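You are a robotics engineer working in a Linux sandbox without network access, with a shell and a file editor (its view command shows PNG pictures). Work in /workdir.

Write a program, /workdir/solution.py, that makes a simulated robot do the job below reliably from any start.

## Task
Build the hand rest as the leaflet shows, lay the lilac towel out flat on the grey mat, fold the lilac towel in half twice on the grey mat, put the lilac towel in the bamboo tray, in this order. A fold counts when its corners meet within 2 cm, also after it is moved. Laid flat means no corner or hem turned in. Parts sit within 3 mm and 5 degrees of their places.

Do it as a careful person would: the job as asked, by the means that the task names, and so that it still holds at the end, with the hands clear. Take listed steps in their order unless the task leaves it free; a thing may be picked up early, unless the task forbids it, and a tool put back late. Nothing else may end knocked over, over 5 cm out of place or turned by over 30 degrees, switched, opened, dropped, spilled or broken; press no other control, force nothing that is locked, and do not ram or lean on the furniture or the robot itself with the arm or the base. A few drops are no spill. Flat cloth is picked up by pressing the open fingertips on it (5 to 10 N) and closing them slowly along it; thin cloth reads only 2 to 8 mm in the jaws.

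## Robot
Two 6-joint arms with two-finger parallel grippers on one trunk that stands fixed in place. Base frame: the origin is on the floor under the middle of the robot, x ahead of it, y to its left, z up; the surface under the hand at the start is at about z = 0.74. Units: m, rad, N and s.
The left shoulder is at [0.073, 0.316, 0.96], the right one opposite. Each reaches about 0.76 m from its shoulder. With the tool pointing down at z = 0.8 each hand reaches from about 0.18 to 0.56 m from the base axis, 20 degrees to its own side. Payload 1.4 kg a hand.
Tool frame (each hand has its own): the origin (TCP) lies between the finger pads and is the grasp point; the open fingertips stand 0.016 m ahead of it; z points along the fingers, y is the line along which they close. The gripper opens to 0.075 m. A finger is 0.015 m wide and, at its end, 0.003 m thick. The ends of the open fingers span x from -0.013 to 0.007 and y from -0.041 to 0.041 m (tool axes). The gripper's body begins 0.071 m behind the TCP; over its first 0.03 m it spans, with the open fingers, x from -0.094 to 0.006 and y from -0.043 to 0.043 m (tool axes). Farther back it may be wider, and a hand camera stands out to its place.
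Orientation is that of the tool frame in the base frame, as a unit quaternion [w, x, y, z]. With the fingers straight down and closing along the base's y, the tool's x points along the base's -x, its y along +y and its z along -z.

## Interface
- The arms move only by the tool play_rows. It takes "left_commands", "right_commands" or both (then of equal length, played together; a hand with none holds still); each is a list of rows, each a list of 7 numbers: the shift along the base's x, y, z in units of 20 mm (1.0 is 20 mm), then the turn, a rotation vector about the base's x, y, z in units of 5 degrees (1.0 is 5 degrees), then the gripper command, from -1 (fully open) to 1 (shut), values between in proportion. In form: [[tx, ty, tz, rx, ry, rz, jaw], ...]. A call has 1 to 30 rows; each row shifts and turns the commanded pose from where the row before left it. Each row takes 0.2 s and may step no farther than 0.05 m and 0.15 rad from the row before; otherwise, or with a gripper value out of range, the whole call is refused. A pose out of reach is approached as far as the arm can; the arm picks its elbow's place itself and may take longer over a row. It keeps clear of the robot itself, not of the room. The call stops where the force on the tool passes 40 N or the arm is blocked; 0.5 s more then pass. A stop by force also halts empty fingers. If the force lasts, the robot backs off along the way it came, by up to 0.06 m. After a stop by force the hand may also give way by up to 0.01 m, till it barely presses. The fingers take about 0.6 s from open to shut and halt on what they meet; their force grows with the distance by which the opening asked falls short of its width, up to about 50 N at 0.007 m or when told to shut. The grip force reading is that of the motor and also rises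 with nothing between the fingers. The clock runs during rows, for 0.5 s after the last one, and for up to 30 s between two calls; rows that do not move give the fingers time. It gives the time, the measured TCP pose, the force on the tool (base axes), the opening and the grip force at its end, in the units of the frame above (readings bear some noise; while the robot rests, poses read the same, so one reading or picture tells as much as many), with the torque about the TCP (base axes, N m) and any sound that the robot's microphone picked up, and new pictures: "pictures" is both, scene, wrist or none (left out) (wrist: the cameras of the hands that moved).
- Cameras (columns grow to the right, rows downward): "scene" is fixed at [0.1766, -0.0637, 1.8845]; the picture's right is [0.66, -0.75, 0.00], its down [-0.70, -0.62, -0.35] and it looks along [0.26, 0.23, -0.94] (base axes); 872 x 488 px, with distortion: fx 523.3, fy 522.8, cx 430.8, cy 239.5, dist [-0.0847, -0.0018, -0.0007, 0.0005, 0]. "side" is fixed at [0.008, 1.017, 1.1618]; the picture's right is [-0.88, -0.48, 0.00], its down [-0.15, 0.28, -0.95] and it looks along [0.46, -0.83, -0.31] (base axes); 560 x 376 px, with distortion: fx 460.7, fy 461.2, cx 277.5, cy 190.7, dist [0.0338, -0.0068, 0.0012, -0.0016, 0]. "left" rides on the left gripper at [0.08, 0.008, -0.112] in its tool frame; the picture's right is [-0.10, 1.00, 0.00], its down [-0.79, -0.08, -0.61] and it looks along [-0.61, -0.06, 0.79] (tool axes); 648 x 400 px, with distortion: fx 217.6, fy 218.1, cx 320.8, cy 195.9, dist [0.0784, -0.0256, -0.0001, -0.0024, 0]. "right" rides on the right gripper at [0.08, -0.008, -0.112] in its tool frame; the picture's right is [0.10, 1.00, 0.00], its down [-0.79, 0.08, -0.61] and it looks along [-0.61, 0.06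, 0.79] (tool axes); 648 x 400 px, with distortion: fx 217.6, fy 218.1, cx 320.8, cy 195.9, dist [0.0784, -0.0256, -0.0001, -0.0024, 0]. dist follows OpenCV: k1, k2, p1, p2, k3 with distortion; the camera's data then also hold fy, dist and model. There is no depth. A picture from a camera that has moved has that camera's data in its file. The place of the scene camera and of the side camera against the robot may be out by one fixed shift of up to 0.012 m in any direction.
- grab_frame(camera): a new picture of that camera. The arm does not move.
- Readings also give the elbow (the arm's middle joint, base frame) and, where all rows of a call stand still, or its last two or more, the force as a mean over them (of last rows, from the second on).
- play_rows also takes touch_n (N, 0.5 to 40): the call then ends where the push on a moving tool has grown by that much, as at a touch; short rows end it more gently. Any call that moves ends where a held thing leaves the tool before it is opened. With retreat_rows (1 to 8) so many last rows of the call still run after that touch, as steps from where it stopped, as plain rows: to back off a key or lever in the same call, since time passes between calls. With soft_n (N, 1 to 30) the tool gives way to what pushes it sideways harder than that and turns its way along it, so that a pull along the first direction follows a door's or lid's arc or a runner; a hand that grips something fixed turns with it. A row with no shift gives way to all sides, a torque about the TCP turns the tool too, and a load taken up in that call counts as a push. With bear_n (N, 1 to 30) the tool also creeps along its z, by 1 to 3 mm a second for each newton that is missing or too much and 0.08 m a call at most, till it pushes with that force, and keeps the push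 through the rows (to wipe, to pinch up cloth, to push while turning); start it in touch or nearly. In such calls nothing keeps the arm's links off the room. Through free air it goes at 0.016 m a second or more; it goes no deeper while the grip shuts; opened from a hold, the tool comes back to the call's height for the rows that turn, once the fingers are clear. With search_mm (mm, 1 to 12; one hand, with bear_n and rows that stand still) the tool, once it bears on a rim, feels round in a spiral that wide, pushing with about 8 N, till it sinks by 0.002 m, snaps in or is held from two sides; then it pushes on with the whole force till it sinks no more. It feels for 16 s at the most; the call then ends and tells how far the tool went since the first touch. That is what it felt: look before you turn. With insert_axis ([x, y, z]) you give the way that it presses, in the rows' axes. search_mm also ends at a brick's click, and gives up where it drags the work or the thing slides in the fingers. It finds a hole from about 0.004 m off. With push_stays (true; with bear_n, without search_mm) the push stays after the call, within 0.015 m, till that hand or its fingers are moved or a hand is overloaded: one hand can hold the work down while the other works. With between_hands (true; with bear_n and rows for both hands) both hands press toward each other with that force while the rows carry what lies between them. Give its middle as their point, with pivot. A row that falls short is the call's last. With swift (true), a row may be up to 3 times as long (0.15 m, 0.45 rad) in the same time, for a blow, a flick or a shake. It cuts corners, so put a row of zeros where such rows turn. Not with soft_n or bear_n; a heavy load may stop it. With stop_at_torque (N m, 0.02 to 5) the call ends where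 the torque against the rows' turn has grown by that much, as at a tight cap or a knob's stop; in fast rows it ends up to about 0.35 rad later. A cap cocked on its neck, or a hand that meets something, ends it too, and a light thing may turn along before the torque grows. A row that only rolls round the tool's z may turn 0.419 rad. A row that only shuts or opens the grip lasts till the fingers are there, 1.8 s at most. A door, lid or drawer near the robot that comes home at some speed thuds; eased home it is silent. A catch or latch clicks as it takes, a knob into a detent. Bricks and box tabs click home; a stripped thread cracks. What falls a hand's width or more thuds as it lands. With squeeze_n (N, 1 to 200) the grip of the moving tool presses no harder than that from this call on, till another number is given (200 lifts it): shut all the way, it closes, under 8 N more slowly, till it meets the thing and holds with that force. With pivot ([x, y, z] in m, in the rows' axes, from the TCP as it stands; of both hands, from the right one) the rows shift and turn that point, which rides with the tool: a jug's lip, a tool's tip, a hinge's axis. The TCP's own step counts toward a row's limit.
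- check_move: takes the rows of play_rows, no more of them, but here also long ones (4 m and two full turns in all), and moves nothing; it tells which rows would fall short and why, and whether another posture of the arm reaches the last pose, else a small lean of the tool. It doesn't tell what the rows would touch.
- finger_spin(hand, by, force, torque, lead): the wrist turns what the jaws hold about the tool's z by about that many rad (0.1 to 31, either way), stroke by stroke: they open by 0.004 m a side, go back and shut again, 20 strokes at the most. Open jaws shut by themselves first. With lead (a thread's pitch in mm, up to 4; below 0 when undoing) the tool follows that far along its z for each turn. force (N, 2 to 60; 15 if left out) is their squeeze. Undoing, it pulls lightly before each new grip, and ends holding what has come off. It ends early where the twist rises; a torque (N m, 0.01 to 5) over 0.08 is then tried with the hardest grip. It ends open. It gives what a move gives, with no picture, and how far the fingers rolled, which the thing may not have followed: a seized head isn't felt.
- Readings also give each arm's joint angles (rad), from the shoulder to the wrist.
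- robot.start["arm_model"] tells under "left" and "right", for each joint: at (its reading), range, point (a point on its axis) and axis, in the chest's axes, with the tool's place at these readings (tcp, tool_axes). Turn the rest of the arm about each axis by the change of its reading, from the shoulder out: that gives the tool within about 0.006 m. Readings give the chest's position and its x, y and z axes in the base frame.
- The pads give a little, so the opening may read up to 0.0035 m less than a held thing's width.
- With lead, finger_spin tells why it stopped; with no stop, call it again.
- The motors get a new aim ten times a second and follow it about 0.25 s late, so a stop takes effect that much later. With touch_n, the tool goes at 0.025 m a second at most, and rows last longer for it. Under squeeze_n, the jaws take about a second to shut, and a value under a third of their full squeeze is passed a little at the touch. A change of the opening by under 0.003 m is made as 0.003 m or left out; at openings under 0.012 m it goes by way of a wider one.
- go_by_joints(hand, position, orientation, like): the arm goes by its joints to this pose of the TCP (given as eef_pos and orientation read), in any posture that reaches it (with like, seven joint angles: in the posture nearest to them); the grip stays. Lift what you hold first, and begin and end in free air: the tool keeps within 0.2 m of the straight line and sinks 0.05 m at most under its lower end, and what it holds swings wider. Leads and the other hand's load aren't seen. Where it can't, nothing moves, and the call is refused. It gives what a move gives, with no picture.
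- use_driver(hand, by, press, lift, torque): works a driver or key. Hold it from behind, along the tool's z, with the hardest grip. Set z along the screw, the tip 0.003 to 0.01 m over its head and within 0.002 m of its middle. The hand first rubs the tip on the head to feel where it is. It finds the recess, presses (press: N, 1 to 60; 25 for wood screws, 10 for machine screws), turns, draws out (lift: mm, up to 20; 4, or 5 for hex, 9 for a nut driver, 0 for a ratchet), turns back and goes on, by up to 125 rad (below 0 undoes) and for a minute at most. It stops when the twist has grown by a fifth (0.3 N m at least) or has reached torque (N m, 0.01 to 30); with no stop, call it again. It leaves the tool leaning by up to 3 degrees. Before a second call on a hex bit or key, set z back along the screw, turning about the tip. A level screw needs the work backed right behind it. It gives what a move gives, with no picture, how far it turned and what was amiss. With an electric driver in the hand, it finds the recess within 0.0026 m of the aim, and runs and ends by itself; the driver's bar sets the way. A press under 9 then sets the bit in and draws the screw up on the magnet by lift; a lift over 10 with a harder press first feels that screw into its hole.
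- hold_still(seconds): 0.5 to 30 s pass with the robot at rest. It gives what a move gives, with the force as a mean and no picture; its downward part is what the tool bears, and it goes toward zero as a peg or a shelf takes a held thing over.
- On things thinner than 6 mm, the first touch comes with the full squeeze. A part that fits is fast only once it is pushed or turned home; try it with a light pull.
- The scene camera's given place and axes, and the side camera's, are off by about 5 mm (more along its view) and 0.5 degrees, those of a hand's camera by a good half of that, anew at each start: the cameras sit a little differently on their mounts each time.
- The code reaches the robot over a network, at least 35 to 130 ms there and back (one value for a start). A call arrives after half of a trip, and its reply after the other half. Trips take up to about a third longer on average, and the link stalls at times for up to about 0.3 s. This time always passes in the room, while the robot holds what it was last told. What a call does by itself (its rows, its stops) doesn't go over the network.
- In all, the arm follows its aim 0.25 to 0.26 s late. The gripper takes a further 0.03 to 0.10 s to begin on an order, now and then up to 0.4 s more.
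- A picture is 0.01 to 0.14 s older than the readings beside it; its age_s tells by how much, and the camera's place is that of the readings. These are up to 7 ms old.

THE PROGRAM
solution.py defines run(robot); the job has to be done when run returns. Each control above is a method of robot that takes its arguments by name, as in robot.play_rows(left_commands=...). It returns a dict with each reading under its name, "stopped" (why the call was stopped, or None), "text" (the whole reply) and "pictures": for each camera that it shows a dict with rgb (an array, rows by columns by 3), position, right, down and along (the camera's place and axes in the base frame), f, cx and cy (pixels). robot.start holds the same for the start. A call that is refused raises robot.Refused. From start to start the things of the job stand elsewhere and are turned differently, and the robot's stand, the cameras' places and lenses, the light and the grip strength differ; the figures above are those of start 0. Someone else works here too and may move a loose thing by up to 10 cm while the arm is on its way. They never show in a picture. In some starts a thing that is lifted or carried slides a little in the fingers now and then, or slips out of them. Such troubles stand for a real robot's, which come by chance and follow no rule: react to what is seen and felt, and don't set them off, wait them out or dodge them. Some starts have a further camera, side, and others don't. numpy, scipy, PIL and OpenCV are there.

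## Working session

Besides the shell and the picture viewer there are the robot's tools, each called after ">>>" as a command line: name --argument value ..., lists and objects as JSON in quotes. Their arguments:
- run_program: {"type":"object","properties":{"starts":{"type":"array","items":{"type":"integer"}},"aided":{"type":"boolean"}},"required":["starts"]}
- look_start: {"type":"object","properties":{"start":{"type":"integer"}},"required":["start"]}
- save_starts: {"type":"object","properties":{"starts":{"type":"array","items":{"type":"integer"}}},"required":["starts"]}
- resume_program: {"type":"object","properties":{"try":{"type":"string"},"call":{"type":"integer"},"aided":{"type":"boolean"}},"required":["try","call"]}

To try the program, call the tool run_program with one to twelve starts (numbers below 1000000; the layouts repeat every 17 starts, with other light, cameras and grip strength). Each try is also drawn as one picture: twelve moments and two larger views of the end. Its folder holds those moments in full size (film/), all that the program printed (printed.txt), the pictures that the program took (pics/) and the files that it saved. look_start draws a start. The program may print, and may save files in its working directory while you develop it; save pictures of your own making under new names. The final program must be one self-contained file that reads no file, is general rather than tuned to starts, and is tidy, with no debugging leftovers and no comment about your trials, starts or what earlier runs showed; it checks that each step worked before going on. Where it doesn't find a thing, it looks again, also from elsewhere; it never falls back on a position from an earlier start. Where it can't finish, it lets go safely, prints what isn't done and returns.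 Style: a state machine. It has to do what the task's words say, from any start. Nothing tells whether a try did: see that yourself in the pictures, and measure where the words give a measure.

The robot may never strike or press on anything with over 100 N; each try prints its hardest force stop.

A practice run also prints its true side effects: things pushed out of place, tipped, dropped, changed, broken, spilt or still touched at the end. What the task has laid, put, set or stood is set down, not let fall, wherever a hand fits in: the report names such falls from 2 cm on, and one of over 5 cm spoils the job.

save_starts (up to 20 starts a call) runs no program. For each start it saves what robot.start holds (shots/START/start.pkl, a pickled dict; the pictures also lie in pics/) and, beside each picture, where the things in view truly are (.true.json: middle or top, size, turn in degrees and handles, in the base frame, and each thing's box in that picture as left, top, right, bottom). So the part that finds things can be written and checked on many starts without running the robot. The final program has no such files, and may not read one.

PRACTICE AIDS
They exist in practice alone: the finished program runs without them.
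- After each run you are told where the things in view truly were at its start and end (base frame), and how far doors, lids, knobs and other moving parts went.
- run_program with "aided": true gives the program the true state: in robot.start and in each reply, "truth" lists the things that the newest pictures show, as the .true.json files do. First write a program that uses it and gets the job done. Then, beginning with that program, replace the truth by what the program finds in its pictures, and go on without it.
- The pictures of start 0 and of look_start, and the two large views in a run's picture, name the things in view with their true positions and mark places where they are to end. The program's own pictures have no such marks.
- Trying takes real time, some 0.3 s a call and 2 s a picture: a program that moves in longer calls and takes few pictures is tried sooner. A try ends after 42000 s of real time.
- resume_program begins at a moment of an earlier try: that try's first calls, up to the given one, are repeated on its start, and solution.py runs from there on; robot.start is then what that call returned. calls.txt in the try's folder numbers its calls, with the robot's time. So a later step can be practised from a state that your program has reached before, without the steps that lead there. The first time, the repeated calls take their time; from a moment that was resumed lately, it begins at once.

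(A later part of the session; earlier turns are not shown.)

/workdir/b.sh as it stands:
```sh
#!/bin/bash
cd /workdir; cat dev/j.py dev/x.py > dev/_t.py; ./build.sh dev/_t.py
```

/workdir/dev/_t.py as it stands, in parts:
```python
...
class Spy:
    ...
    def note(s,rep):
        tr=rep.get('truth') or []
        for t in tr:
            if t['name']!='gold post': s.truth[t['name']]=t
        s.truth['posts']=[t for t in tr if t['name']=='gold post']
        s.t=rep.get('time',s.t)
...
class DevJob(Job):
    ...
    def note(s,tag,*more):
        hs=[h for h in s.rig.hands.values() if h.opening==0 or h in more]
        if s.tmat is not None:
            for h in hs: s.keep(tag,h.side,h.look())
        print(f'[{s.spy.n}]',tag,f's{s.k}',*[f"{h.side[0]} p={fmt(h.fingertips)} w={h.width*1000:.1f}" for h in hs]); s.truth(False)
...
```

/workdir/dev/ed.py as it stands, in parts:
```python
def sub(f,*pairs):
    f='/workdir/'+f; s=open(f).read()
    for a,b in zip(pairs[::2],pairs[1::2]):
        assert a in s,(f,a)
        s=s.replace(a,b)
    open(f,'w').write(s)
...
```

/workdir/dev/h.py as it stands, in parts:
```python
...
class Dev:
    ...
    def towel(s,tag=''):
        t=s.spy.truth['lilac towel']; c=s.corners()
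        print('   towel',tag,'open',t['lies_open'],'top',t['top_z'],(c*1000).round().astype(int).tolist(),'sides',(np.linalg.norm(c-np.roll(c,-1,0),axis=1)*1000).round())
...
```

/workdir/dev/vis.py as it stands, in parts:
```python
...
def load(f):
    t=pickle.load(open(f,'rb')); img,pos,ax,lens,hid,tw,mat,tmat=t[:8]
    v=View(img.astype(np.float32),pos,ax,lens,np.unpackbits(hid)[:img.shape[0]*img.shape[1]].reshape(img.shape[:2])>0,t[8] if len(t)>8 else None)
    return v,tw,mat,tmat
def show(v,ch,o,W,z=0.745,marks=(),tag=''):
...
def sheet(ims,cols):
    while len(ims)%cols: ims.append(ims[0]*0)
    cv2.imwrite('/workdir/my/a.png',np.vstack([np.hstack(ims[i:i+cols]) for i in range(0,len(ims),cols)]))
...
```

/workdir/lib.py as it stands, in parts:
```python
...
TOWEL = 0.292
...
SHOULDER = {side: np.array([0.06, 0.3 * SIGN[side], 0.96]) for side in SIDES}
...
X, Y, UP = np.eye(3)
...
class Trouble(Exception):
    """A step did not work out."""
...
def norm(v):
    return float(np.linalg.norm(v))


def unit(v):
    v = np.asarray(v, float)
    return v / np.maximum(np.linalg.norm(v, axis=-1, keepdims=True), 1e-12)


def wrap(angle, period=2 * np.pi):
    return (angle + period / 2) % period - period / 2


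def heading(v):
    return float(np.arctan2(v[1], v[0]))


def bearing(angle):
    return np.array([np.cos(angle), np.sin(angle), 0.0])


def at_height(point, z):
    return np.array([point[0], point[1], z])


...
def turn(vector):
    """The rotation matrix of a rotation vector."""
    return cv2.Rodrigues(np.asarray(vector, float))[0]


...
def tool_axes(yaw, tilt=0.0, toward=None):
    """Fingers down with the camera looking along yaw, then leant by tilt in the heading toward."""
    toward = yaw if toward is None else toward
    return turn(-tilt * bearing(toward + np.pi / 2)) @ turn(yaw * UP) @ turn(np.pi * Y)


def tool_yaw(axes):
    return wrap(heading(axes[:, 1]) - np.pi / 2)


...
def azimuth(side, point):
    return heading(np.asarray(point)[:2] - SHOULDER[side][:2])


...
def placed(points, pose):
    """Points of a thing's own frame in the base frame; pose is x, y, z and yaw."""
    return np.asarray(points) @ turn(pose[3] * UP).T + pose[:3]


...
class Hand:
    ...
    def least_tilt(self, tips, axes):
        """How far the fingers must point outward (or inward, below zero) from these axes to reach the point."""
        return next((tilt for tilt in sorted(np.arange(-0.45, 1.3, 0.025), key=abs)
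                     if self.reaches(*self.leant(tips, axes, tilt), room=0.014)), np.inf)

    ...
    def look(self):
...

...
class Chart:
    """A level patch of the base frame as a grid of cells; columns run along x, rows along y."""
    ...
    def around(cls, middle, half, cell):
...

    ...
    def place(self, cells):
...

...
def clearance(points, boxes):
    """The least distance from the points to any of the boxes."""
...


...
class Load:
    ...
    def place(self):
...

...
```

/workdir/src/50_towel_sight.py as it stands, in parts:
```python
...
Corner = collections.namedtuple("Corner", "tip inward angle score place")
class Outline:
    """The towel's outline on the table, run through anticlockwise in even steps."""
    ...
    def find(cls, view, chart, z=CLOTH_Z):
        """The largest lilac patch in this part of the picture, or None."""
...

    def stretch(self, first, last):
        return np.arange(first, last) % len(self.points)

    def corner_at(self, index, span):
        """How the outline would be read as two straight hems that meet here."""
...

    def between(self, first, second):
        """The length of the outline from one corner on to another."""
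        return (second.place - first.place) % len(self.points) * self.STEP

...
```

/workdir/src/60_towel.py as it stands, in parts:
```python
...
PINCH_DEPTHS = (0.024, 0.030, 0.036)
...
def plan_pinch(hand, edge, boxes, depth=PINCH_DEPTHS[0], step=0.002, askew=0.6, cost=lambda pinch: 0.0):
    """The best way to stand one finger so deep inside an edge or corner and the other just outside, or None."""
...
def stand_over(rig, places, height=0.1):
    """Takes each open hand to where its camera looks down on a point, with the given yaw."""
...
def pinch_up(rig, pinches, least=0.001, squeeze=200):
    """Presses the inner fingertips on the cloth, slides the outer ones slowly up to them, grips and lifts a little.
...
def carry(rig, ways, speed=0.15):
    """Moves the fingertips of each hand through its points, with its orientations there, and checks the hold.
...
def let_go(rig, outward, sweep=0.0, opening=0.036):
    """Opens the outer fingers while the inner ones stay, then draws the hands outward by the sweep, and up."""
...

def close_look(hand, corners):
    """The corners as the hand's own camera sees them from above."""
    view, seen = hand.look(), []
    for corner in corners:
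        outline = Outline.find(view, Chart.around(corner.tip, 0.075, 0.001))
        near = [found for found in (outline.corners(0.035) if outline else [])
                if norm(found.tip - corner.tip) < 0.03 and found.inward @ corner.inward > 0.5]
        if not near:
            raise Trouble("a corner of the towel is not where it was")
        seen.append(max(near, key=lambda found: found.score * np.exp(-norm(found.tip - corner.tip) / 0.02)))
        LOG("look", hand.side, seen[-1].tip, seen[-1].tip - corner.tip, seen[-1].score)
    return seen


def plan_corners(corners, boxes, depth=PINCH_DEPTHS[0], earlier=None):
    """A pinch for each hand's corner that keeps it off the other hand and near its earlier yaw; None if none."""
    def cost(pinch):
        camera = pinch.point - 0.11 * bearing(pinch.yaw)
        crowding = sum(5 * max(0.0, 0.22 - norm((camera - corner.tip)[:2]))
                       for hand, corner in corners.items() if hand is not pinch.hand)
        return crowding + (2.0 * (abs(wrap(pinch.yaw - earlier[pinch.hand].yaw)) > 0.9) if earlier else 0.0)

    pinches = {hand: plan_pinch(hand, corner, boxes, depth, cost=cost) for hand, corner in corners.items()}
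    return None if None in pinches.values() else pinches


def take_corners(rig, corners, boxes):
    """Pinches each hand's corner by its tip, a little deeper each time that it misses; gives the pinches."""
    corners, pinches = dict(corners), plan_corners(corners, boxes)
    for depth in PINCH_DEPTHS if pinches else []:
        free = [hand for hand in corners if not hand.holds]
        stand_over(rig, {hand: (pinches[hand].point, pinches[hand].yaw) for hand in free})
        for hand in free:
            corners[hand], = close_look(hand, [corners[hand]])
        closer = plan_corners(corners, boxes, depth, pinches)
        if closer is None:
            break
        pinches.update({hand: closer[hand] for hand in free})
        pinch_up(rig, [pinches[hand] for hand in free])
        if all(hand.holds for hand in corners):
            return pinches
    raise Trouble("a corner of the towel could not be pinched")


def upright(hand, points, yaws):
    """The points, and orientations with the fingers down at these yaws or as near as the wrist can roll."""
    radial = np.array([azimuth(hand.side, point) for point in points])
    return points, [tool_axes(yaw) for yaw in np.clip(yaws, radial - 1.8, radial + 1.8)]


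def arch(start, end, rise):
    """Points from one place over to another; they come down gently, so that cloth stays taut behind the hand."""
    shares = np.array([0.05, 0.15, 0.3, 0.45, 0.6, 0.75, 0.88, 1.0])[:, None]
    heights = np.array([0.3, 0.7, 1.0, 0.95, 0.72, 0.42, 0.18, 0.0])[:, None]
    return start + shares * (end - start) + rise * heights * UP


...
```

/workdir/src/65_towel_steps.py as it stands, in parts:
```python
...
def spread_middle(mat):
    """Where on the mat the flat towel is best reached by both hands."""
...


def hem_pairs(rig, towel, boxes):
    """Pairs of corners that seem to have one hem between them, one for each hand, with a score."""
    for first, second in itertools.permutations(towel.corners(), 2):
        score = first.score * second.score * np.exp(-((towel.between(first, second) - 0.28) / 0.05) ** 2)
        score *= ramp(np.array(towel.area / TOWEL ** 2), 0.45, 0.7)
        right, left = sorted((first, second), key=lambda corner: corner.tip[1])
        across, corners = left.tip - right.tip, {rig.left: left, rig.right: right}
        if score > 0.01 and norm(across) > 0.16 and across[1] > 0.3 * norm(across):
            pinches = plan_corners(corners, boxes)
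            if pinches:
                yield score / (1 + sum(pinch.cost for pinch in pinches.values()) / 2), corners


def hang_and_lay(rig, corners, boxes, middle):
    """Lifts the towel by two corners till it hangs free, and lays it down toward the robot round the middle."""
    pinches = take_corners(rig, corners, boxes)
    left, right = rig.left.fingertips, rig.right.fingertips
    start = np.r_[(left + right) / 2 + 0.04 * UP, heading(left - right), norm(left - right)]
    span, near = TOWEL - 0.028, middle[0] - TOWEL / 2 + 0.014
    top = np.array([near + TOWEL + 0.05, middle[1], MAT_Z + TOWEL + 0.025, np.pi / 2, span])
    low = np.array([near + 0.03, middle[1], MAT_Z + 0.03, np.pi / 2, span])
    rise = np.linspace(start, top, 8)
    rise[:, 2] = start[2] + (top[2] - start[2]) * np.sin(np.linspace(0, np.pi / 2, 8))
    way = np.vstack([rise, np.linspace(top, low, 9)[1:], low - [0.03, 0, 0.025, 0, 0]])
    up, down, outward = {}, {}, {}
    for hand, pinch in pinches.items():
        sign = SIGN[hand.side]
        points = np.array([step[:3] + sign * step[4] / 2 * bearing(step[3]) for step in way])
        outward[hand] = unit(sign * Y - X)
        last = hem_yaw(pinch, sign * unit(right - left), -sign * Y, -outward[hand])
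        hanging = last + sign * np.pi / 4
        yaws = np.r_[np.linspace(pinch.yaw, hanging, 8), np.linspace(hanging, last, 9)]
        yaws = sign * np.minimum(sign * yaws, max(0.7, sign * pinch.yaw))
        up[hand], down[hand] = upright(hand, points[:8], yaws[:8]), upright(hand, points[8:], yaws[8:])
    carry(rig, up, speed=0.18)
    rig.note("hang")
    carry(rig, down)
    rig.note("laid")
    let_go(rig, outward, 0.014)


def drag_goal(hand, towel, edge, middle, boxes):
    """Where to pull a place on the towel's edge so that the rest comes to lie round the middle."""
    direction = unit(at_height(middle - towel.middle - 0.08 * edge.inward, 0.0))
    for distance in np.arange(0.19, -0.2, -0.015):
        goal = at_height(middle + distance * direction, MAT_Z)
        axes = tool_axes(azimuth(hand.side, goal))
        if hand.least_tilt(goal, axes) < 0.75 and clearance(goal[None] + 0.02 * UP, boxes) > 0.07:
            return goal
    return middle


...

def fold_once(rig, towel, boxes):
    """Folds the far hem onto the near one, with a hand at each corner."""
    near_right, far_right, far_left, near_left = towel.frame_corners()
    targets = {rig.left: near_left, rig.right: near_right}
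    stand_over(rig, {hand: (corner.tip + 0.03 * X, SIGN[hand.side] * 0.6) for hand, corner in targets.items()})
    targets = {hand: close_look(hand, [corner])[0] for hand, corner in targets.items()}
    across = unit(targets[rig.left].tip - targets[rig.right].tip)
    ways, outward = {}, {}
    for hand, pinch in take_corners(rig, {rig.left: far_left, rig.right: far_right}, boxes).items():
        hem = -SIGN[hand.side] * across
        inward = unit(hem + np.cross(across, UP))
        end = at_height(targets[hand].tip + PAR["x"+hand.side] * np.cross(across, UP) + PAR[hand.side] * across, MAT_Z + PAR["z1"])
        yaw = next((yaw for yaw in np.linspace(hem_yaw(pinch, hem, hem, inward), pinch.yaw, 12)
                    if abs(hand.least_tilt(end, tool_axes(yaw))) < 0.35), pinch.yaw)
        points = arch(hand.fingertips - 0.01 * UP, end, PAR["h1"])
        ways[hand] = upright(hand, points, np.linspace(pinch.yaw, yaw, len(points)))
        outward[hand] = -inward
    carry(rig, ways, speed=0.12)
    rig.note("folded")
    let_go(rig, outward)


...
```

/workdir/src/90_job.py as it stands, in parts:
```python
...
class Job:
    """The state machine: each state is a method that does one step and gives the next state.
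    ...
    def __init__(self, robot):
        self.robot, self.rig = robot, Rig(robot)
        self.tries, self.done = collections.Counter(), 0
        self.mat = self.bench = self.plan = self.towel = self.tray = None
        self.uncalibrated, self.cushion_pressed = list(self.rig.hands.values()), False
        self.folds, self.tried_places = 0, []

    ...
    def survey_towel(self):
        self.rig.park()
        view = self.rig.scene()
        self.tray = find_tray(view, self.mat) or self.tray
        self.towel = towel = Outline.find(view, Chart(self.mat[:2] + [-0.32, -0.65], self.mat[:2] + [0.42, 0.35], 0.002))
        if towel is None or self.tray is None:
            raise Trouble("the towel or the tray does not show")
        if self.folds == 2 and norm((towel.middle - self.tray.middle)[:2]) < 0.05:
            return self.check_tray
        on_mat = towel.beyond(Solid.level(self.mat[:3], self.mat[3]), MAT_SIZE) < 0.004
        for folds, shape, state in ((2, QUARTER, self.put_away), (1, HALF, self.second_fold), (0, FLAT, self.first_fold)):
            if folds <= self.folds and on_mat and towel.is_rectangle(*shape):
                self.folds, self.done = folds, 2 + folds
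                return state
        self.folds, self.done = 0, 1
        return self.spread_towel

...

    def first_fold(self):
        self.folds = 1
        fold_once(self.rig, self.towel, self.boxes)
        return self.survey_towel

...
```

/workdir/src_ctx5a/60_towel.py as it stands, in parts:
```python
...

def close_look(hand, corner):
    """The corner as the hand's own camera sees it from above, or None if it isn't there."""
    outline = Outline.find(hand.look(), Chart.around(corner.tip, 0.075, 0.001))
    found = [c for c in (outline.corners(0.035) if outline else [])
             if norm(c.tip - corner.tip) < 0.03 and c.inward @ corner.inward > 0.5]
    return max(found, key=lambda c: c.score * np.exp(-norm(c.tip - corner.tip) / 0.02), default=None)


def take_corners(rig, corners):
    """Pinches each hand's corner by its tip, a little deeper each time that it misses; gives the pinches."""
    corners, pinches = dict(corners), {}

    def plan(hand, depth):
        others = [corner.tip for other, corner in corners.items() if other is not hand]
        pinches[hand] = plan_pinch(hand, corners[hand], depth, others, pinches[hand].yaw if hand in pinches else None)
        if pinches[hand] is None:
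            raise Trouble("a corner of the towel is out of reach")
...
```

View /workdir/my/a.png

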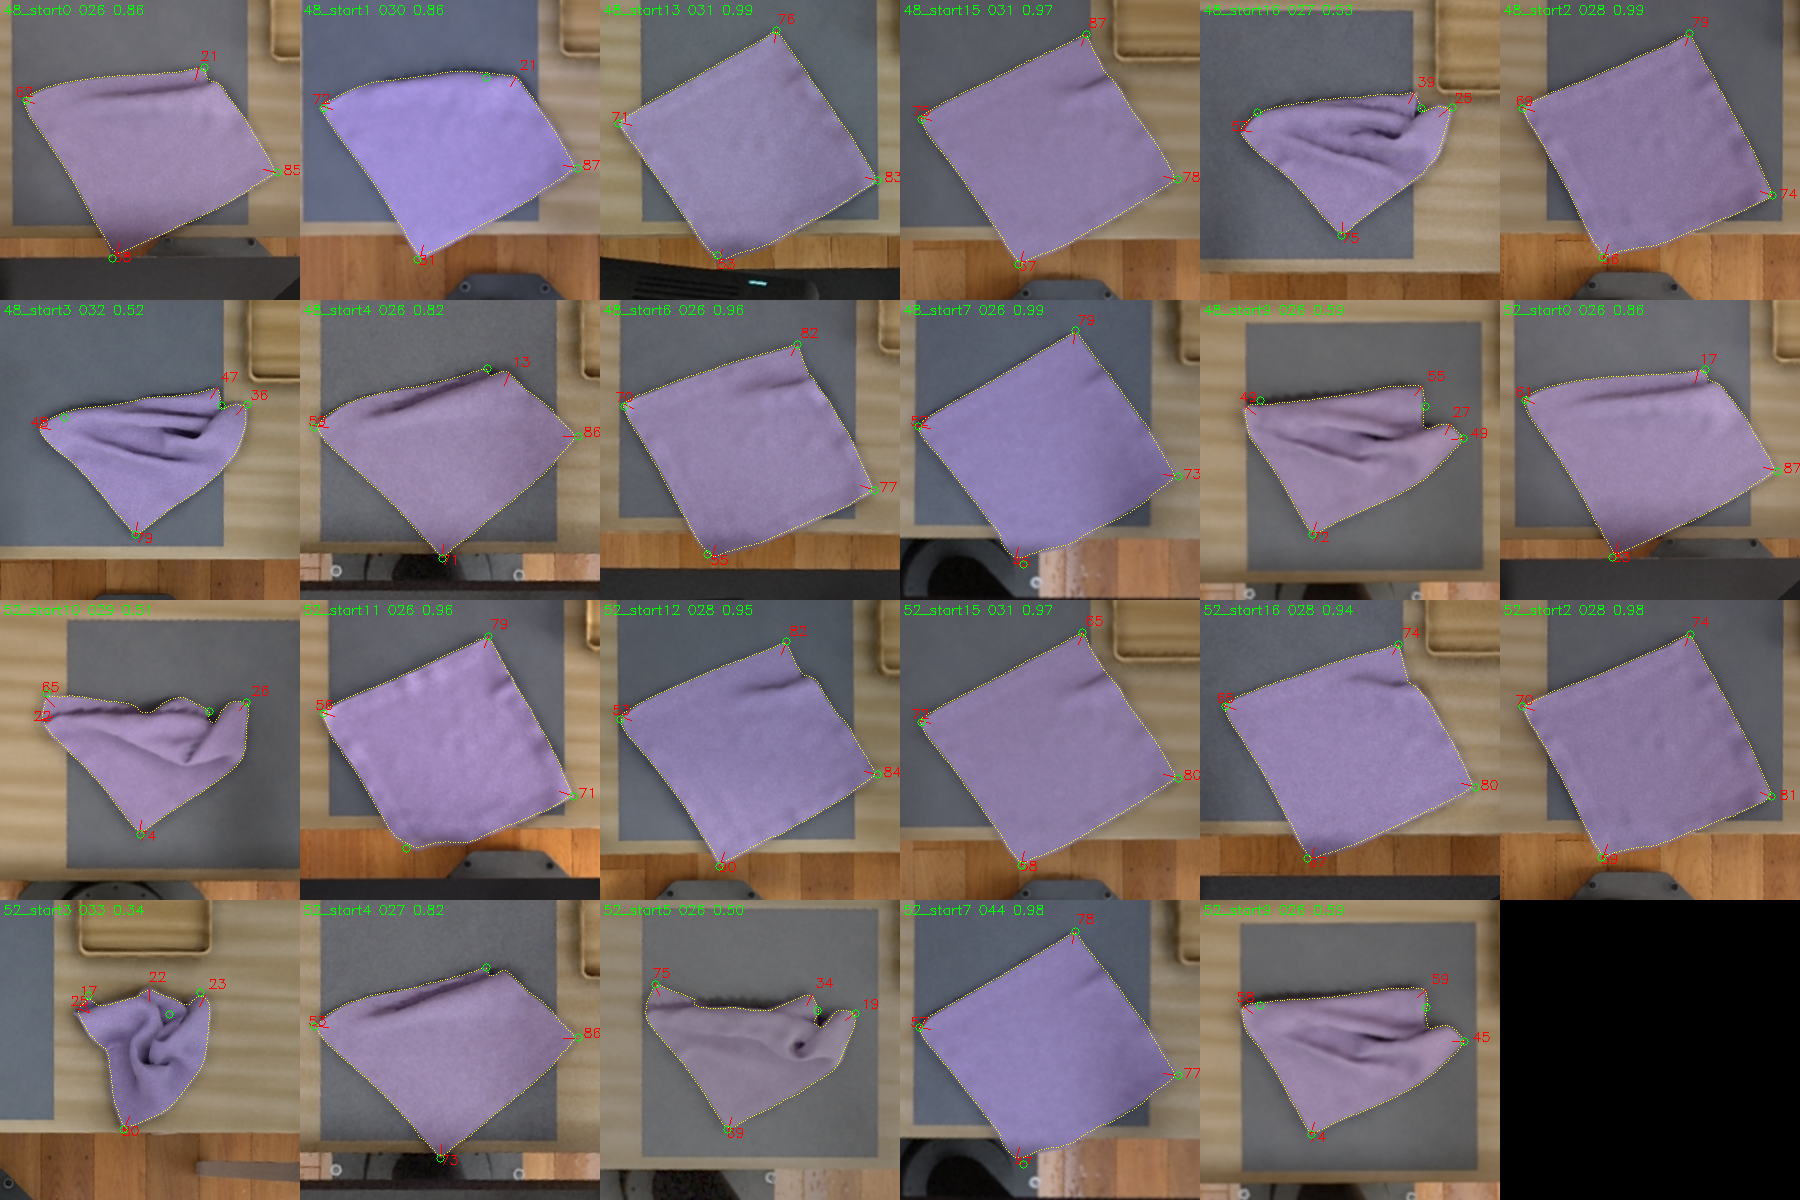

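```bash
cd /workdir && cat > dev/t_c.py <<'E'
from vis import *
ims=[]
for f in sys.argv[3:]:
    v,tw,mat,tmat=load(f); c=placed(np.array(tw['own_corners'])-tmat[:3],mat)
    ch=Chart.around(mat[:3]+[0.2,-0.05,0],0.7,0.004)
    ims.append(show(v,ch,None,int(sys.argv[2]),0.742,list(c)+[mat[:3]+[-0.09,-0.5,0]],f.split('/')[1][1:]+' '+os.path.basename(f)[1:4]))
sheet(ims,int(sys.argv[1]))
E
python3 dev/t_c.py 4 350 $(for d in runs/052_start{0,2,3,4,5,10,15,16}; do ls $d/*survey_towel_scene.pkl | sed -n 1p; done)
```

```text
(no output)
```

View /workdir/my/a.png

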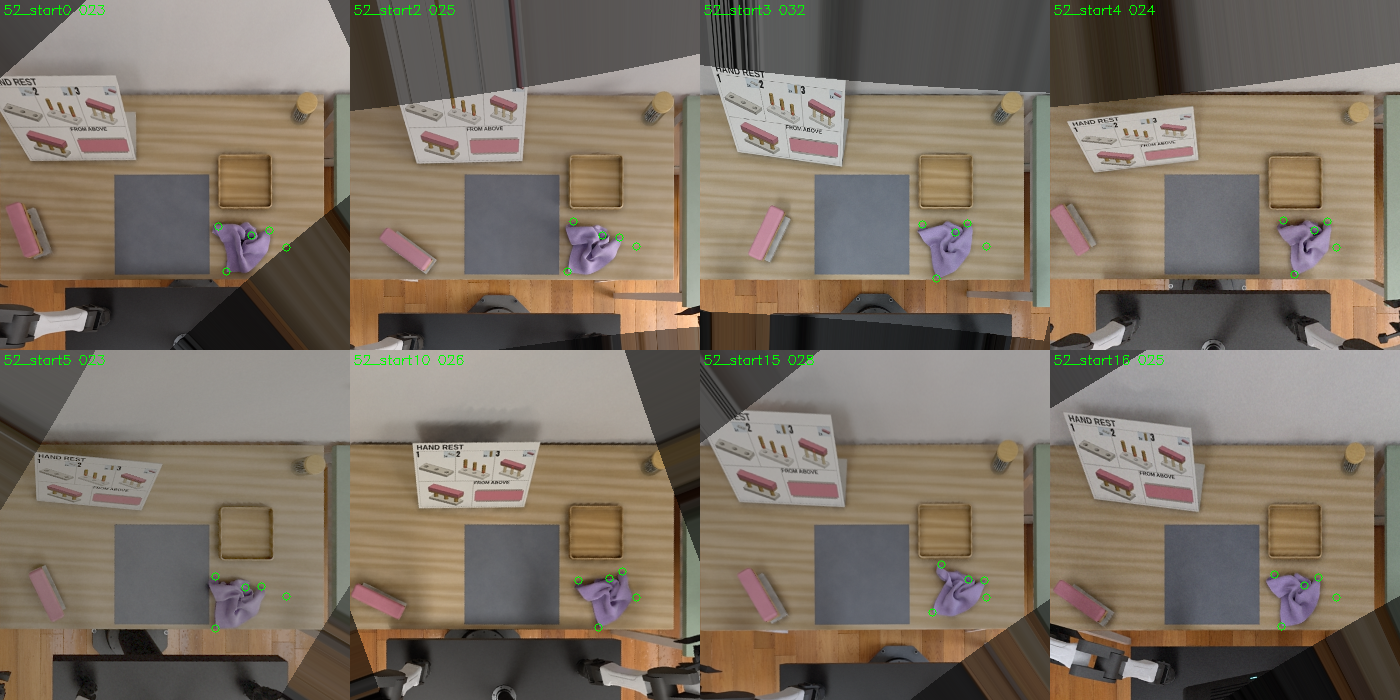

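```bash
cd /workdir && cat > dev/e1.py <<'E'
import sys; sys.path.insert(0,'dev')
from ed import *
sub('src/50_towel_sight.py','''    def between(self, first, second):''','''    def outermost(self, inward, near=None):
        """The place of the outline that stands out farthest against this direction, as a blunt corner."""
        away = 0.0 if near is None else np.linalg.norm(self.points - near, axis=1) > 0.03
        index = np.argmin(self.points @ inward + away)
        return Corner(self.points[index], inward, np.pi, 0.08, index)

    def tips(self):
        """The corners, and the blunt places that stand out between them."""
        tips = self.corners()
        for blunt in (self.outermost(bearing(angle)) for angle in np.arange(0, 2 * np.pi, np.pi / 8)):
            if all(norm(blunt.tip - other.tip) > 0.04 for other in tips):
                ahead, behind = self.points[(blunt.place + np.array([15, -15])) % len(self.points)]
                tips.append(blunt._replace(inward=np.cross(UP, unit(ahead - behind))))
        return tips

    def between(self, first, second):''',
'''    def stretch(self, first, last):
        return np.arange(first, last) % len(self.points)

''','')
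between('src/60_towel.py','def close_look(','def plan_corners(','''def close_look(hand, corner):
    """The corner as the hand's own camera sees it from above."""
    outline = Outline.find(hand.look(), Chart.around(corner.tip, 0.075, 0.001))
    if outline is None:
        raise Trouble("the towel is not where it was")
    near = [found for found in outline.corners(0.035)
            if norm(found.tip - corner.tip) < 0.03 and found.inward @ corner.inward > 0.5]
    if not near and corner.score > 0.5:
        raise Trouble("a corner of the towel is not where it was")
    seen = max(near, key=lambda found: found.score * np.exp(-norm(found.tip - corner.tip) / 0.02),
               default=outline.outermost(corner.inward, corner.tip))
    LOG("look", hand.side, seen.tip, seen.tip - corner.tip, seen.score)
    return seen


''')
between('src/60_towel.py','def take_corners(','def arch(','''def take_corners(rig, corners, boxes):
    """Pinches each hand's corner by its tip, a little deeper each time that it misses; gives the pinches."""
    corners, pinches = dict(corners), plan_corners(corners, boxes)
    for depth in PINCH_DEPTHS if pinches else []:
        free = [hand for hand in corners if not hand.holds]
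        stand_over(rig, {hand: (pinches[hand].point, pinches[hand].yaw) for hand in free})
        for hand in free:
            corners[hand] = close_look(hand, corners[hand])
        closer = plan_corners(corners, boxes, depth, pinches)
        for hand in free:
            point = at_height(corners[hand].tip + depth * corners[hand].inward, pinches[hand].point[2])
            pinches[hand] = closer[hand] if closer else pinches[hand]._replace(point=point, width=depth + 0.009)
        pinch_up(rig, [pinches[hand] for hand in free])
        if all(hand.holds for hand in corners):
            return pinches
    raise Trouble("a corner of the towel could not be pinched")


def upright(hand, points, yaws):
    """The points, and orientations with the fingers down at these yaws or as near to them as the arm gets."""
    orientations = []
    for point, yaw in zip(points, np.broadcast_to(yaws, len(points))):
        radial = azimuth(hand.side, point)
        choices = [tool_axes(radial + roll) for roll in np.linspace(np.clip(yaw - radial, -1.8, 1.8), 0.0, 12)]
        orientations.append(next((axes for axes in choices if -0.1 < hand.least_tilt(point, axes) < np.inf), choices[-1]))
    return points, orientations


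''')
sub('src/65_towel_steps.py','close_look(hand, [corner])[0]','close_look(hand, corner)')
between('src/65_towel_steps.py','def hem_pairs(','    start = np.r_[','''def off_arm(point, hand, place):
    """How far a point is, seen from above, from the arm whose hand is at the place."""
    arm, point = (place - SHOULDER[hand.side])[:2], (point - SHOULDER[hand.side])[:2]
    return norm(point - np.clip(point @ arm / (arm @ arm), 0, 1) * arm)


def best_hem(rig, towel, boxes, freshness):
    """The two corners, one for each hand, that most likely have one hem between them: score, corners and length."""
    pairs, best = [], (0.0, None, 0.0)
    for first, second in itertools.permutations(towel.tips(), 2):
        right, left = sorted((first, second), key=lambda corner: corner.tip[1])
        length, across = towel.between(first, second), left.tip - right.tip
        room = min(off_arm(left.tip, rig.right, right.tip), off_arm(right.tip, rig.left, left.tip))
        if length < 0.36 and room > 0.2 and across[1] > 0.3 * norm(across):
            score = first.score * second.score * freshness(first, second) / (1 + ((length - 0.28) / 0.04) ** 2)
            pairs.append((score, {rig.left: left, rig.right: right}, length))
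    for score, corners, length in sorted(pairs, key=lambda pair: -pair[0]):
        pinches = score > best[0] and plan_corners(corners, boxes)
        if pinches:
            score /= 1 + sum(pinch.cost for pinch in pinches.values()) / 2
            best = max(best, (score, corners, length), key=lambda pair: pair[0])
    return best


def hang_and_lay(rig, corners, length, boxes, middle):
    """Lifts the towel by two corners till it hangs free, and lays it down toward the robot round the middle."""
    pinches = take_corners(rig, corners, boxes)
    left, right = rig.left.fingertips, rig.right.fingertips
''')
sub('src/65_towel_steps.py','span, near = TOWEL - 0.028,','span, near = min(TOWEL, length + 0.02) - 0.028,')
between('src/65_towel_steps.py','def drag_goal(','def fold_once(','''def runway(hand, mat, boxes):
    """The two ends of the stretch, from before the tray across the mat, along which a hand pulls the towel open."""
    start = placed([-0.09, -0.48, 0.0], mat)
    direction = unit(placed([0.02, 0.0, 0.0], mat) - start)
    within = [point for point in start + np.arange(0, 0.69, 0.015)[:, None] * direction
              if hand.least_tilt(point, tool_axes(azimuth(hand.side, point))) < 0.75]
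    clear = [point for point in within if clearance(point[None] + 0.02 * UP, boxes) > 0.07]
    if len(clear) < 2:
        raise Trouble("there is no room to pull the towel open")
    return clear[0], clear[-1]


def best_lead(hand, towel, goal, boxes, freshness):
    """The corner by which the hand best pulls the towel to the goal; None if it reaches none."""
    choices = []
    for corner in towel.tips():
        pinch = plan_pinch(hand, corner, boxes)
        leading = 0.6 + 0.4 * unit(corner.tip - towel.middle) @ unit(goal - towel.middle)
        if pinch:
            choices.append((corner.score * freshness(corner) * leading / (1 + pinch.cost), corner))
    return max(choices, key=lambda choice: choice[0], default=(0.0, None))[1]


def take_top_layer(rig, towel, near, boxes):
    """Pinches up a ridge of the uppermost cloth with both fingers, about there and rather with the right hand."""
    pinches = []
    for point, hand in itertools.product(towel.points[::12], rig.hands.values()):
        spot = point + 0.045 * unit(towel.middle - point)
        across = bearing(azimuth(hand.side, spot) + np.pi / 2)
        pinch = plan_pinch(hand, Corner(spot - 0.02 * across, across, np.pi, 0.0, 0), boxes, 0.02, 0.0, 0.0)
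        if pinch:
            cost = pinch.cost + 10 * norm(point - near) + 5 * (hand is rig.left)
            pinches.append(pinch._replace(cost=cost, point=pinch.point + 0.025 * UP, inward=0 * X, width=0.04))
    if not pinches:
        raise Trouble("the towel is out of reach")
    pinch = min(pinches, key=lambda pinch: pinch.cost)
    stand_over(rig, {pinch.hand: (pinch.point, pinch.yaw)})
    pinch_up(rig, [pinch])
    if not pinch.hand.holds:
        raise Trouble("the towel could not be pinched")
    return pinch._replace(inward=unit(at_height(towel.middle - pinch.point, 0.0)))


def pull_open(rig, pinch, start, goal):
    """Pulls the pinched cloth across the table to the goal, so that the rest trails behind it and opens.

    Where the goal is too near for that, the towel is first lifted till it hangs, and taken to the start."""
    hand = pinch.hand
    here, steps = hand.fingertips, np.linspace(0, 1, 9)[:, None]
    if norm(goal - here) < 0.25 or (here - start) @ unit(goal - start) > 0.3 or here[0] > goal[0]:
        top = start + 0.38 * UP
        carry(rig, {hand: upright(hand, np.vstack([np.linspace(here, at_height(here, top[2] - 0.1), 4)[1:], top]), pinch.yaw)})
        here = start + 0.3 * unit(goal - start)
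        points = np.vstack([np.linspace(top, here + 0.06 * UP, 5)[1:-1], np.linspace(here + 0.06 * UP, goal + 0.03 * UP, 5)])
    else:
        points = here + steps * (goal - here) + (0.03 + 0.04 * np.sin(np.pi * steps)) * UP
    points = np.vstack([points, goal + 0.006 * UP])
    swing = wrap(heading(here - goal) - heading(pinch.inward))
    way = upright(hand, points, pinch.yaw + swing * np.minimum(1, np.linspace(0, 2, len(points))))
    carry(rig, {hand: way})
    rig.note("dragged")
    let_go(rig, {hand: turn((tool_yaw(way[1][-1]) - pinch.yaw) * UP) @ -pinch.inward}, 0.014)


''')
between('src/90_job.py','        self.folds, self.done = 0, 1\n','    def first_fold(','''        was_folded, self.folds, self.done = self.folds and towel.area < 0.6 * TOWEL ** 2, 0, 1
        return self.unfold_towel if was_folded else self.spread_towel

    def freshness(self, *corners):
        """Less for corners at places where the towel was tried before and has stayed."""
        return 0.3 ** sum(norm(corner.tip - place) < 0.012 for corner in corners for place in self.tried_places)

    def spread_towel(self):
        """Hangs the towel by a hem where one shows; else pulls it open and hangs it by any two places in turn."""
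        score, corners, length = best_hem(self.rig, self.towel, self.boxes, self.freshness)
        LOG("pair", score, length, *[c.tip for c in (corners or {}).values()])
        if corners is None or score < (0.001 if self.pulled else 0.04) or self.towel.area < 0.4 * TOWEL ** 2 and not self.pulled:
            return self.pull_towel
        self.tried_places += [corner.tip for corner in corners.values()]
        self.pulled = False
        hang_and_lay(self.rig, corners, length, self.boxes, spread_middle(self.mat))
        return self.survey_towel

    def pull_towel(self):
        hand = self.rig.right
        start, goal = runway(hand, self.mat, self.boxes)
        corner = best_lead(hand, self.towel, goal, self.boxes, self.freshness)
        if corner is None:
            return self.unfold_towel
        LOG("drag", hand.side, corner.tip, corner.score, goal)
        self.tried_places.append(corner.tip)
        pull_open(self.rig, take_corners(self.rig, {hand: corner}, self.boxes)[hand], start, goal)
        self.pulled = True
        return self.survey_towel

    def unfold_towel(self):
        pinch = take_top_layer(self.rig, self.towel, self.towel.outermost(unit(X + Y)).tip, self.boxes)
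        LOG("ridge", pinch.hand.side, pinch.point)
        pull_open(self.rig, pinch, *runway(pinch.hand, self.mat, self.boxes))
        self.pulled = True
        return self.survey_towel

''')
sub('src/90_job.py','self.folds, self.tried_places = 0, []','self.folds, self.pulled, self.tried_places = 0, False, []')
E
cat dev/ed.py; python3 dev/e1.py && cat > dev/x.py <<'E'
DevJob.MOST_TRIES=dict(Job.MOST_TRIES,spread_towel=7,put_away=3,second_fold=3,first_fold=2,survey_parts=16)
DevJob.STOP=lambda s,n: n=='first_fold'
_i=DevJob.__init__
def _init(s,r):
    _i(s,r)
    if s.folds: QQ[0]=1
QQ=[0]
DevJob.__init__=_init
_r=Outline.is_rectangle
Outline.is_rectangle=lambda s,d,w,t: d>0.2 and _r(s,d,w,t)
E
./b.sh; cat dev/s_t.py
```

```text
def sub(f,*pairs):
    f='/workdir/'+f; s=open(f).read()
    for a,b in zip(pairs[::2],pairs[1::2]):
        assert a in s,(f,a)
        s=s.replace(a,b)
    open(f,'w').write(s)
def between(f,a,b,new):
    f='/workdir/'+f; s=open(f).read(); i=s.index(a); j=s.index(b,i+1) if b else len(s); open(f,'w').write(s[:i]+new+s[j:])
2418 solution.py
import sys,glob,re
for d in sorted(glob.glob(f'/workdir/runs/{sys.argv[1]}_start*'),key=lambda d:int(d.split('start')[1])):
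    L=open(d+'/log.txt').read().split('\n'); out=[]; st=None; ws=[]
    for i,l in enumerate(L):
        if l.startswith('== '):
            st=l.split()[1]; call=l.split()[3]; t=l.split()[4]
            a={'move_cushion_aside':'C','place_foot':'F','stand_post':'S','fit_post':'p','fit_cushion':'c','first_fold':'F1','second_fold':'F2','put_away':'TRAY','check_tray':'CHECK','calibrate_arms':'k'}.get(st)
            if a: out.append(a)
        elif re.match(r'\[\d+\] (drag|ridge) ',l): out.append(l.split()[1]+l.split()[3 if 'drag' in l else 2][0])
        elif re.match(r'\[\d+\] hang ',l): out.append('hang')
        elif 'pinched' in l and st=='put_away' and 'w=' in l: out.append('w'+l.split('w=')[1])
        elif re.match(r'   s\d+ area',l):
            n=L[i+1]; m=re.search(r'open ([\d.]+)',n); g=re.search(r'gaps \[(.*)\]',n); x=f"@{call}:{m.group(1) if m else l.split()[2]}"
            if g:
                g=sorted(map(int,g.group(1).split(','))); x+=f'g{g[-1] if g[-1]<120 else g[1]}'
            out.append(x)
        elif l and l[0] not in ' [' : out.append('!('+l.split(': ')[-1][:44]+')')
    o=[]
    for x in out:
        k=re.sub(r'@\d+','',x)
        if x.startswith('!') and x in o: x='!'
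        o.append(x)
    print(d.split('_')[-1][5:],t,' '.join(o)[:int(sys.argv[2]) if len(sys.argv)>2 else 520])
```

>>> resume_program --try "052_start2" --call 274 --aided true

```text
start 2: the program ran to its end; ended at 477 s after 46 calls; force stops 0; side effects: none; picture: runs/070_start2/film.png
truly, at the start (base frame, m): hand rest foot middle [0.381, 0.238, 0.749], turned 84.0 degrees; wrist cushion middle [0.63, 0.198, 0.76], turned 3.0 degrees; gold post middle [0.485, 0.31, 0.772], turned -2.0 degrees; gold post middle [0.636, 0.278, 0.772], turned -178.0 degrees; gold post middle [0.346, 0.414, 0.772], turned -141.0 degrees; lilac towel middle [0.43, -0.365, 0.759], its own corners [[0.523, -0.297, 0.743], [0.468, -0.412, 0.743], [0.462, -0.482, 0.745], [0.324, -0.272, 0.749]], 36% lying open; grey mat top [0.512, -0.05, 0.741], turned -90.0 degrees; tray top [0.677, -0.38, 0.745], turned -90.0 degrees
truly, at the end (base frame, m): hand rest foot middle [0.397, 0.347, 0.749], turned 54.0 degrees; wrist cushion middle [0.399, 0.346, 0.821], turned 54.0 degrees; gold post middle [0.439, 0.403, 0.779], turned 11.0 degrees; gold post middle [0.397, 0.347, 0.779], turned -168.0 degrees; gold post middle [0.356, 0.29, 0.779], turned -165.0 degrees; lilac towel middle [0.486, -0.027, 0.745], its own corners [[0.333, 0.113, 0.75], [0.333, -0.168, 0.752], [0.629, -0.175, 0.746], [0.63, 0.122, 0.744]], 98% lying open; grey mat top [0.512, -0.05, 0.741], turned -90.0 degrees; tray top [0.677, -0.38, 0.745], turned -90.0 degrees
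```

>>> resume_program --try "052_start0" --call 239 --aided true

```text
start 0: the program ran to its end; ended at 495 s after 84 calls; force stops 0; side effects: none; picture: runs/071_start0/film.png
truly, at the start (base frame, m): hand rest foot middle [0.501, 0.342, 0.75], turned -159.0 degrees; wrist cushion middle [0.499, 0.481, 0.76], turned -3.0 degrees; gold post middle [0.276, 0.423, 0.772], turned 84.0 degrees; gold post middle [0.305, 0.332, 0.772], turned -16.0 degrees; gold post middle [0.288, 0.472, 0.772], turned -135.0 degrees; lilac towel middle [0.339, -0.218, 0.76], its own corners [[0.403, -0.126, 0.743], [0.368, -0.259, 0.743], [0.385, -0.331, 0.743], [0.221, -0.157, 0.749]], 36% lying open; grey mat top [0.412, 0.1, 0.741], turned -90.0 degrees; tray top [0.577, -0.23, 0.745], turned -90.0 degrees; bamboo tray middle [0.577, -0.23, 0.752], turned -90.0 degrees
truly, at the end (base frame, m): hand rest foot middle [0.377, 0.603, 0.749], turned -159.0 degrees; wrist cushion middle [0.377, 0.603, 0.821], turned 21.0 degrees; gold post middle [0.376, 0.603, 0.779], turned 98.0 degrees; gold post middle [0.311, 0.578, 0.779], turned 25.0 degrees; gold post middle [0.442, 0.627, 0.779], turned -131.0 degrees; lilac towel middle [0.407, 0.082, 0.745], its own corners [[0.256, -0.063, 0.75], [0.253, 0.222, 0.751], [0.548, 0.232, 0.745], [0.55, -0.065, 0.748]], 98% lying open; grey mat top [0.412, 0.1, 0.741], turned -90.0 degrees; tray top [0.577, -0.23, 0.745], turned -90.0 degrees
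```

>>> resume_program --try "052_start5" --call 222 --aided true

```text
start 5: the program ran to its end; ended at 512 s after 118 calls; force stops 0; side effects: none; picture: runs/072_start5/film.png
truly, at the start (base frame, m): hand rest foot middle [0.508, 0.223, 0.75], turned -34.0 degrees; wrist cushion middle [0.545, 0.417, 0.76], turned 38.0 degrees; gold post middle [0.297, 0.236, 0.772], turned -71.0 degrees; gold post middle [0.324, 0.344, 0.772], turned -22.0 degrees; gold post middle [0.38, 0.306, 0.772], turned 90.0 degrees; lilac towel middle [0.369, -0.29, 0.759], its own corners [[0.456, -0.215, 0.743], [0.41, -0.335, 0.743], [0.414, -0.399, 0.747], [0.248, -0.214, 0.748]], 35% lying open; grey mat top [0.462, 0.0, 0.741], turned -90.0 degrees; tray top [0.627, -0.33, 0.745], turned -90.0 degrees; bamboo tray middle [0.627, -0.33, 0.752], turned -90.0 degrees
truly, at the end (base frame, m): hand rest foot middle [0.4, 0.457, 0.749], turned 26.0 degrees; wrist cushion middle [0.4, 0.457, 0.821], turned 26.0 degrees; gold post middle [0.336, 0.426, 0.779], turned -29.0 degrees; gold post middle [0.463, 0.487, 0.779], turned -6.0 degrees; gold post middle [0.4, 0.457, 0.779], turned 114.0 degrees; lilac towel middle [0.452, -0.005, 0.745], its own corners [[0.592, 0.148, 0.744], [0.601, -0.149, 0.746], [0.305, -0.155, 0.748], [0.296, 0.137, 0.749]], 100% lying open; grey mat top [0.462, 0.0, 0.741], turned -90.0 degrees; tray top [0.627, -0.33, 0.745], turned -90.0 degrees
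```

>>> resume_program --try "052_start15" --call 263 --aided true

```text
start 15: the program ran to its end; ended at 494 s after 65 calls; force stops 0; side effects: none; picture: runs/073_start15/film.png
truly, at the start (base frame, m): hand rest foot middle [0.577, 0.367, 0.75], turned 45.0 degrees; wrist cushion middle [0.411, 0.507, 0.76], turned 1.0 degrees; gold post middle [0.421, 0.426, 0.772], turned -106.0 degrees; gold post middle [0.339, 0.568, 0.772], turned 125.0 degrees; gold post middle [0.347, 0.389, 0.772], turned -55.0 degrees; lilac towel middle [0.451, -0.23, 0.761], its own corners [[0.549, -0.17, 0.743], [0.489, -0.274, 0.743], [0.484, -0.34, 0.75], [0.357, -0.132, 0.75]], 30% lying open; grey mat top [0.512, 0.15, 0.741], turned -90.0 degrees; tray top [0.677, -0.18, 0.745], turned -90.0 degrees
truly, at the end (base frame, m): hand rest foot middle [0.417, 0.523, 0.749], turned 30.0 degrees; wrist cushion middle [0.417, 0.524, 0.821], turned 30.0 degrees; gold post middle [0.416, 0.524, 0.779], turned -93.0 degrees; gold post middle [0.478, 0.558, 0.779], turned 113.0 degrees; gold post middle [0.356, 0.489, 0.779], turned -41.0 degrees; lilac towel middle [0.484, 0.125, 0.745], its own corners [[0.334, -0.014, 0.748], [0.625, -0.005, 0.744], [0.628, 0.276, 0.744], [0.332, 0.267, 0.753]], 99% lying open; grey mat top [0.512, 0.15, 0.741], turned -90.0 degrees; tray top [0.677, -0.18, 0.745], turned -90.0 degrees
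```

```bash
cd /workdir && for r in 070 071 072 073; do python3 dev/s_t.py $r 900; grep -h "pair\|^\[.*\] drag \|ridge\|pinched" runs/${r}_*/log.txt; done; python3 dev/t_b.py 7 260 $(ls runs/07[0-3]_*/*survey_towel_scene.pkl)
```

```text
2 t=470.3 !(resumed /workdir/my/state/2_393.5.pkl 393.5) @274:0.28 ridger @293:0.62 hang @318:0.98
[285] pinched s2 r p=(377 -160 768) w=2.9
[285] ridge right (383 -160 766)
[296] pair 0.399 0.292 (392 -22 745) (550 -267 745)
[308] pinched s6 l p=(414 -27 754) w=2.2 r p=(553 -247 748) w=2.5
0 t=489.4 !(resumed /workdir/my/state/0_351.8.pkl 351.8) @239:0.51 ridger @258:0.47 hang @296:0.96 hang @321:0.98
[250] pinched s2 r p=(272 -36 762) w=3.8
[250] ridge right (269 -35 766)
[261] pair 0.19 0.306 (421 233 745) (543 -25 745)
[273] pinched s6 l p=(434 215 757) w=2.4 r p=(530 -18 761) w=0.0
[286] pinched s8 l p=(434 215 757) w=2.4 r p=(520 -15 760) w=4.2
[299] pair 0.225 0.296 (251 220 745) (231 -77 745)
[311] pinched s15 l p=(266 205 757) w=2.4 r p=(247 -64 758) w=2.4
5 t=505.0 !(resumed /workdir/my/state/5_314.5.pkl 314.5) @222:0.37 drag( @241:0.47 hang @266:0.6 hang !(a hand with the towel was stopped on its way) @291:0.68 hang @314:0.94 hang @338:1.0
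[225] pair 0.0999 0.252 (350 32 745) (481 -160 745)
[225] drag right (350 32 745) 0.37 (510 158 741)
[234] pinched s2 r p=(372 27 753) w=3.2
[244] pair 0.0584 0.292 (568 158 745) (546 -120 745)
[256] pinched s6 l p=(554 144 753) w=2.1 r p=(539 -104 752) w=2.6
[268] pair 0.0999 0.22 (543 -57 745) (420 -240 745)
[280] pinched s13 l p=(542 -73 753) w=2.3 r p=(418 -223 752) w=2.4
[292] pair 0.315 0.264 (362 75 745) (450 -160 745)
[304] pinched s20 l p=(383 76 754) w=2.4 r p=(465 -143 754) w=2.4
[316] pair 0.329 0.296 (583 123 745) (582 -173 745)
[328] pinched s27 l p=(578 105 753) w=1.9 r p=(574 -159 752) w=2.5
15 t=487.2 !(resumed /workdir/my/state/15_388.6.pkl 388.6) @263:0.51 hang @301:0.96 hang @326:0.99
[266] pair 0.0576 0.3 (500 241 745) (638 -24 745)
[278] pinched s3 l p=(495 218 750) w=2.5 r p=(634 -10 751) w=0.0
[291] pinched s5 l p=(495 218 750) w=2.5 r p=(620 -0 754) w=2.7
[304] pair 0.379 0.28 (344 255 745) (327 -27 745)
[316] pinched s12 l p=(361 239 754) w=2.5 r p=(340 -16 756) w=2.7
```

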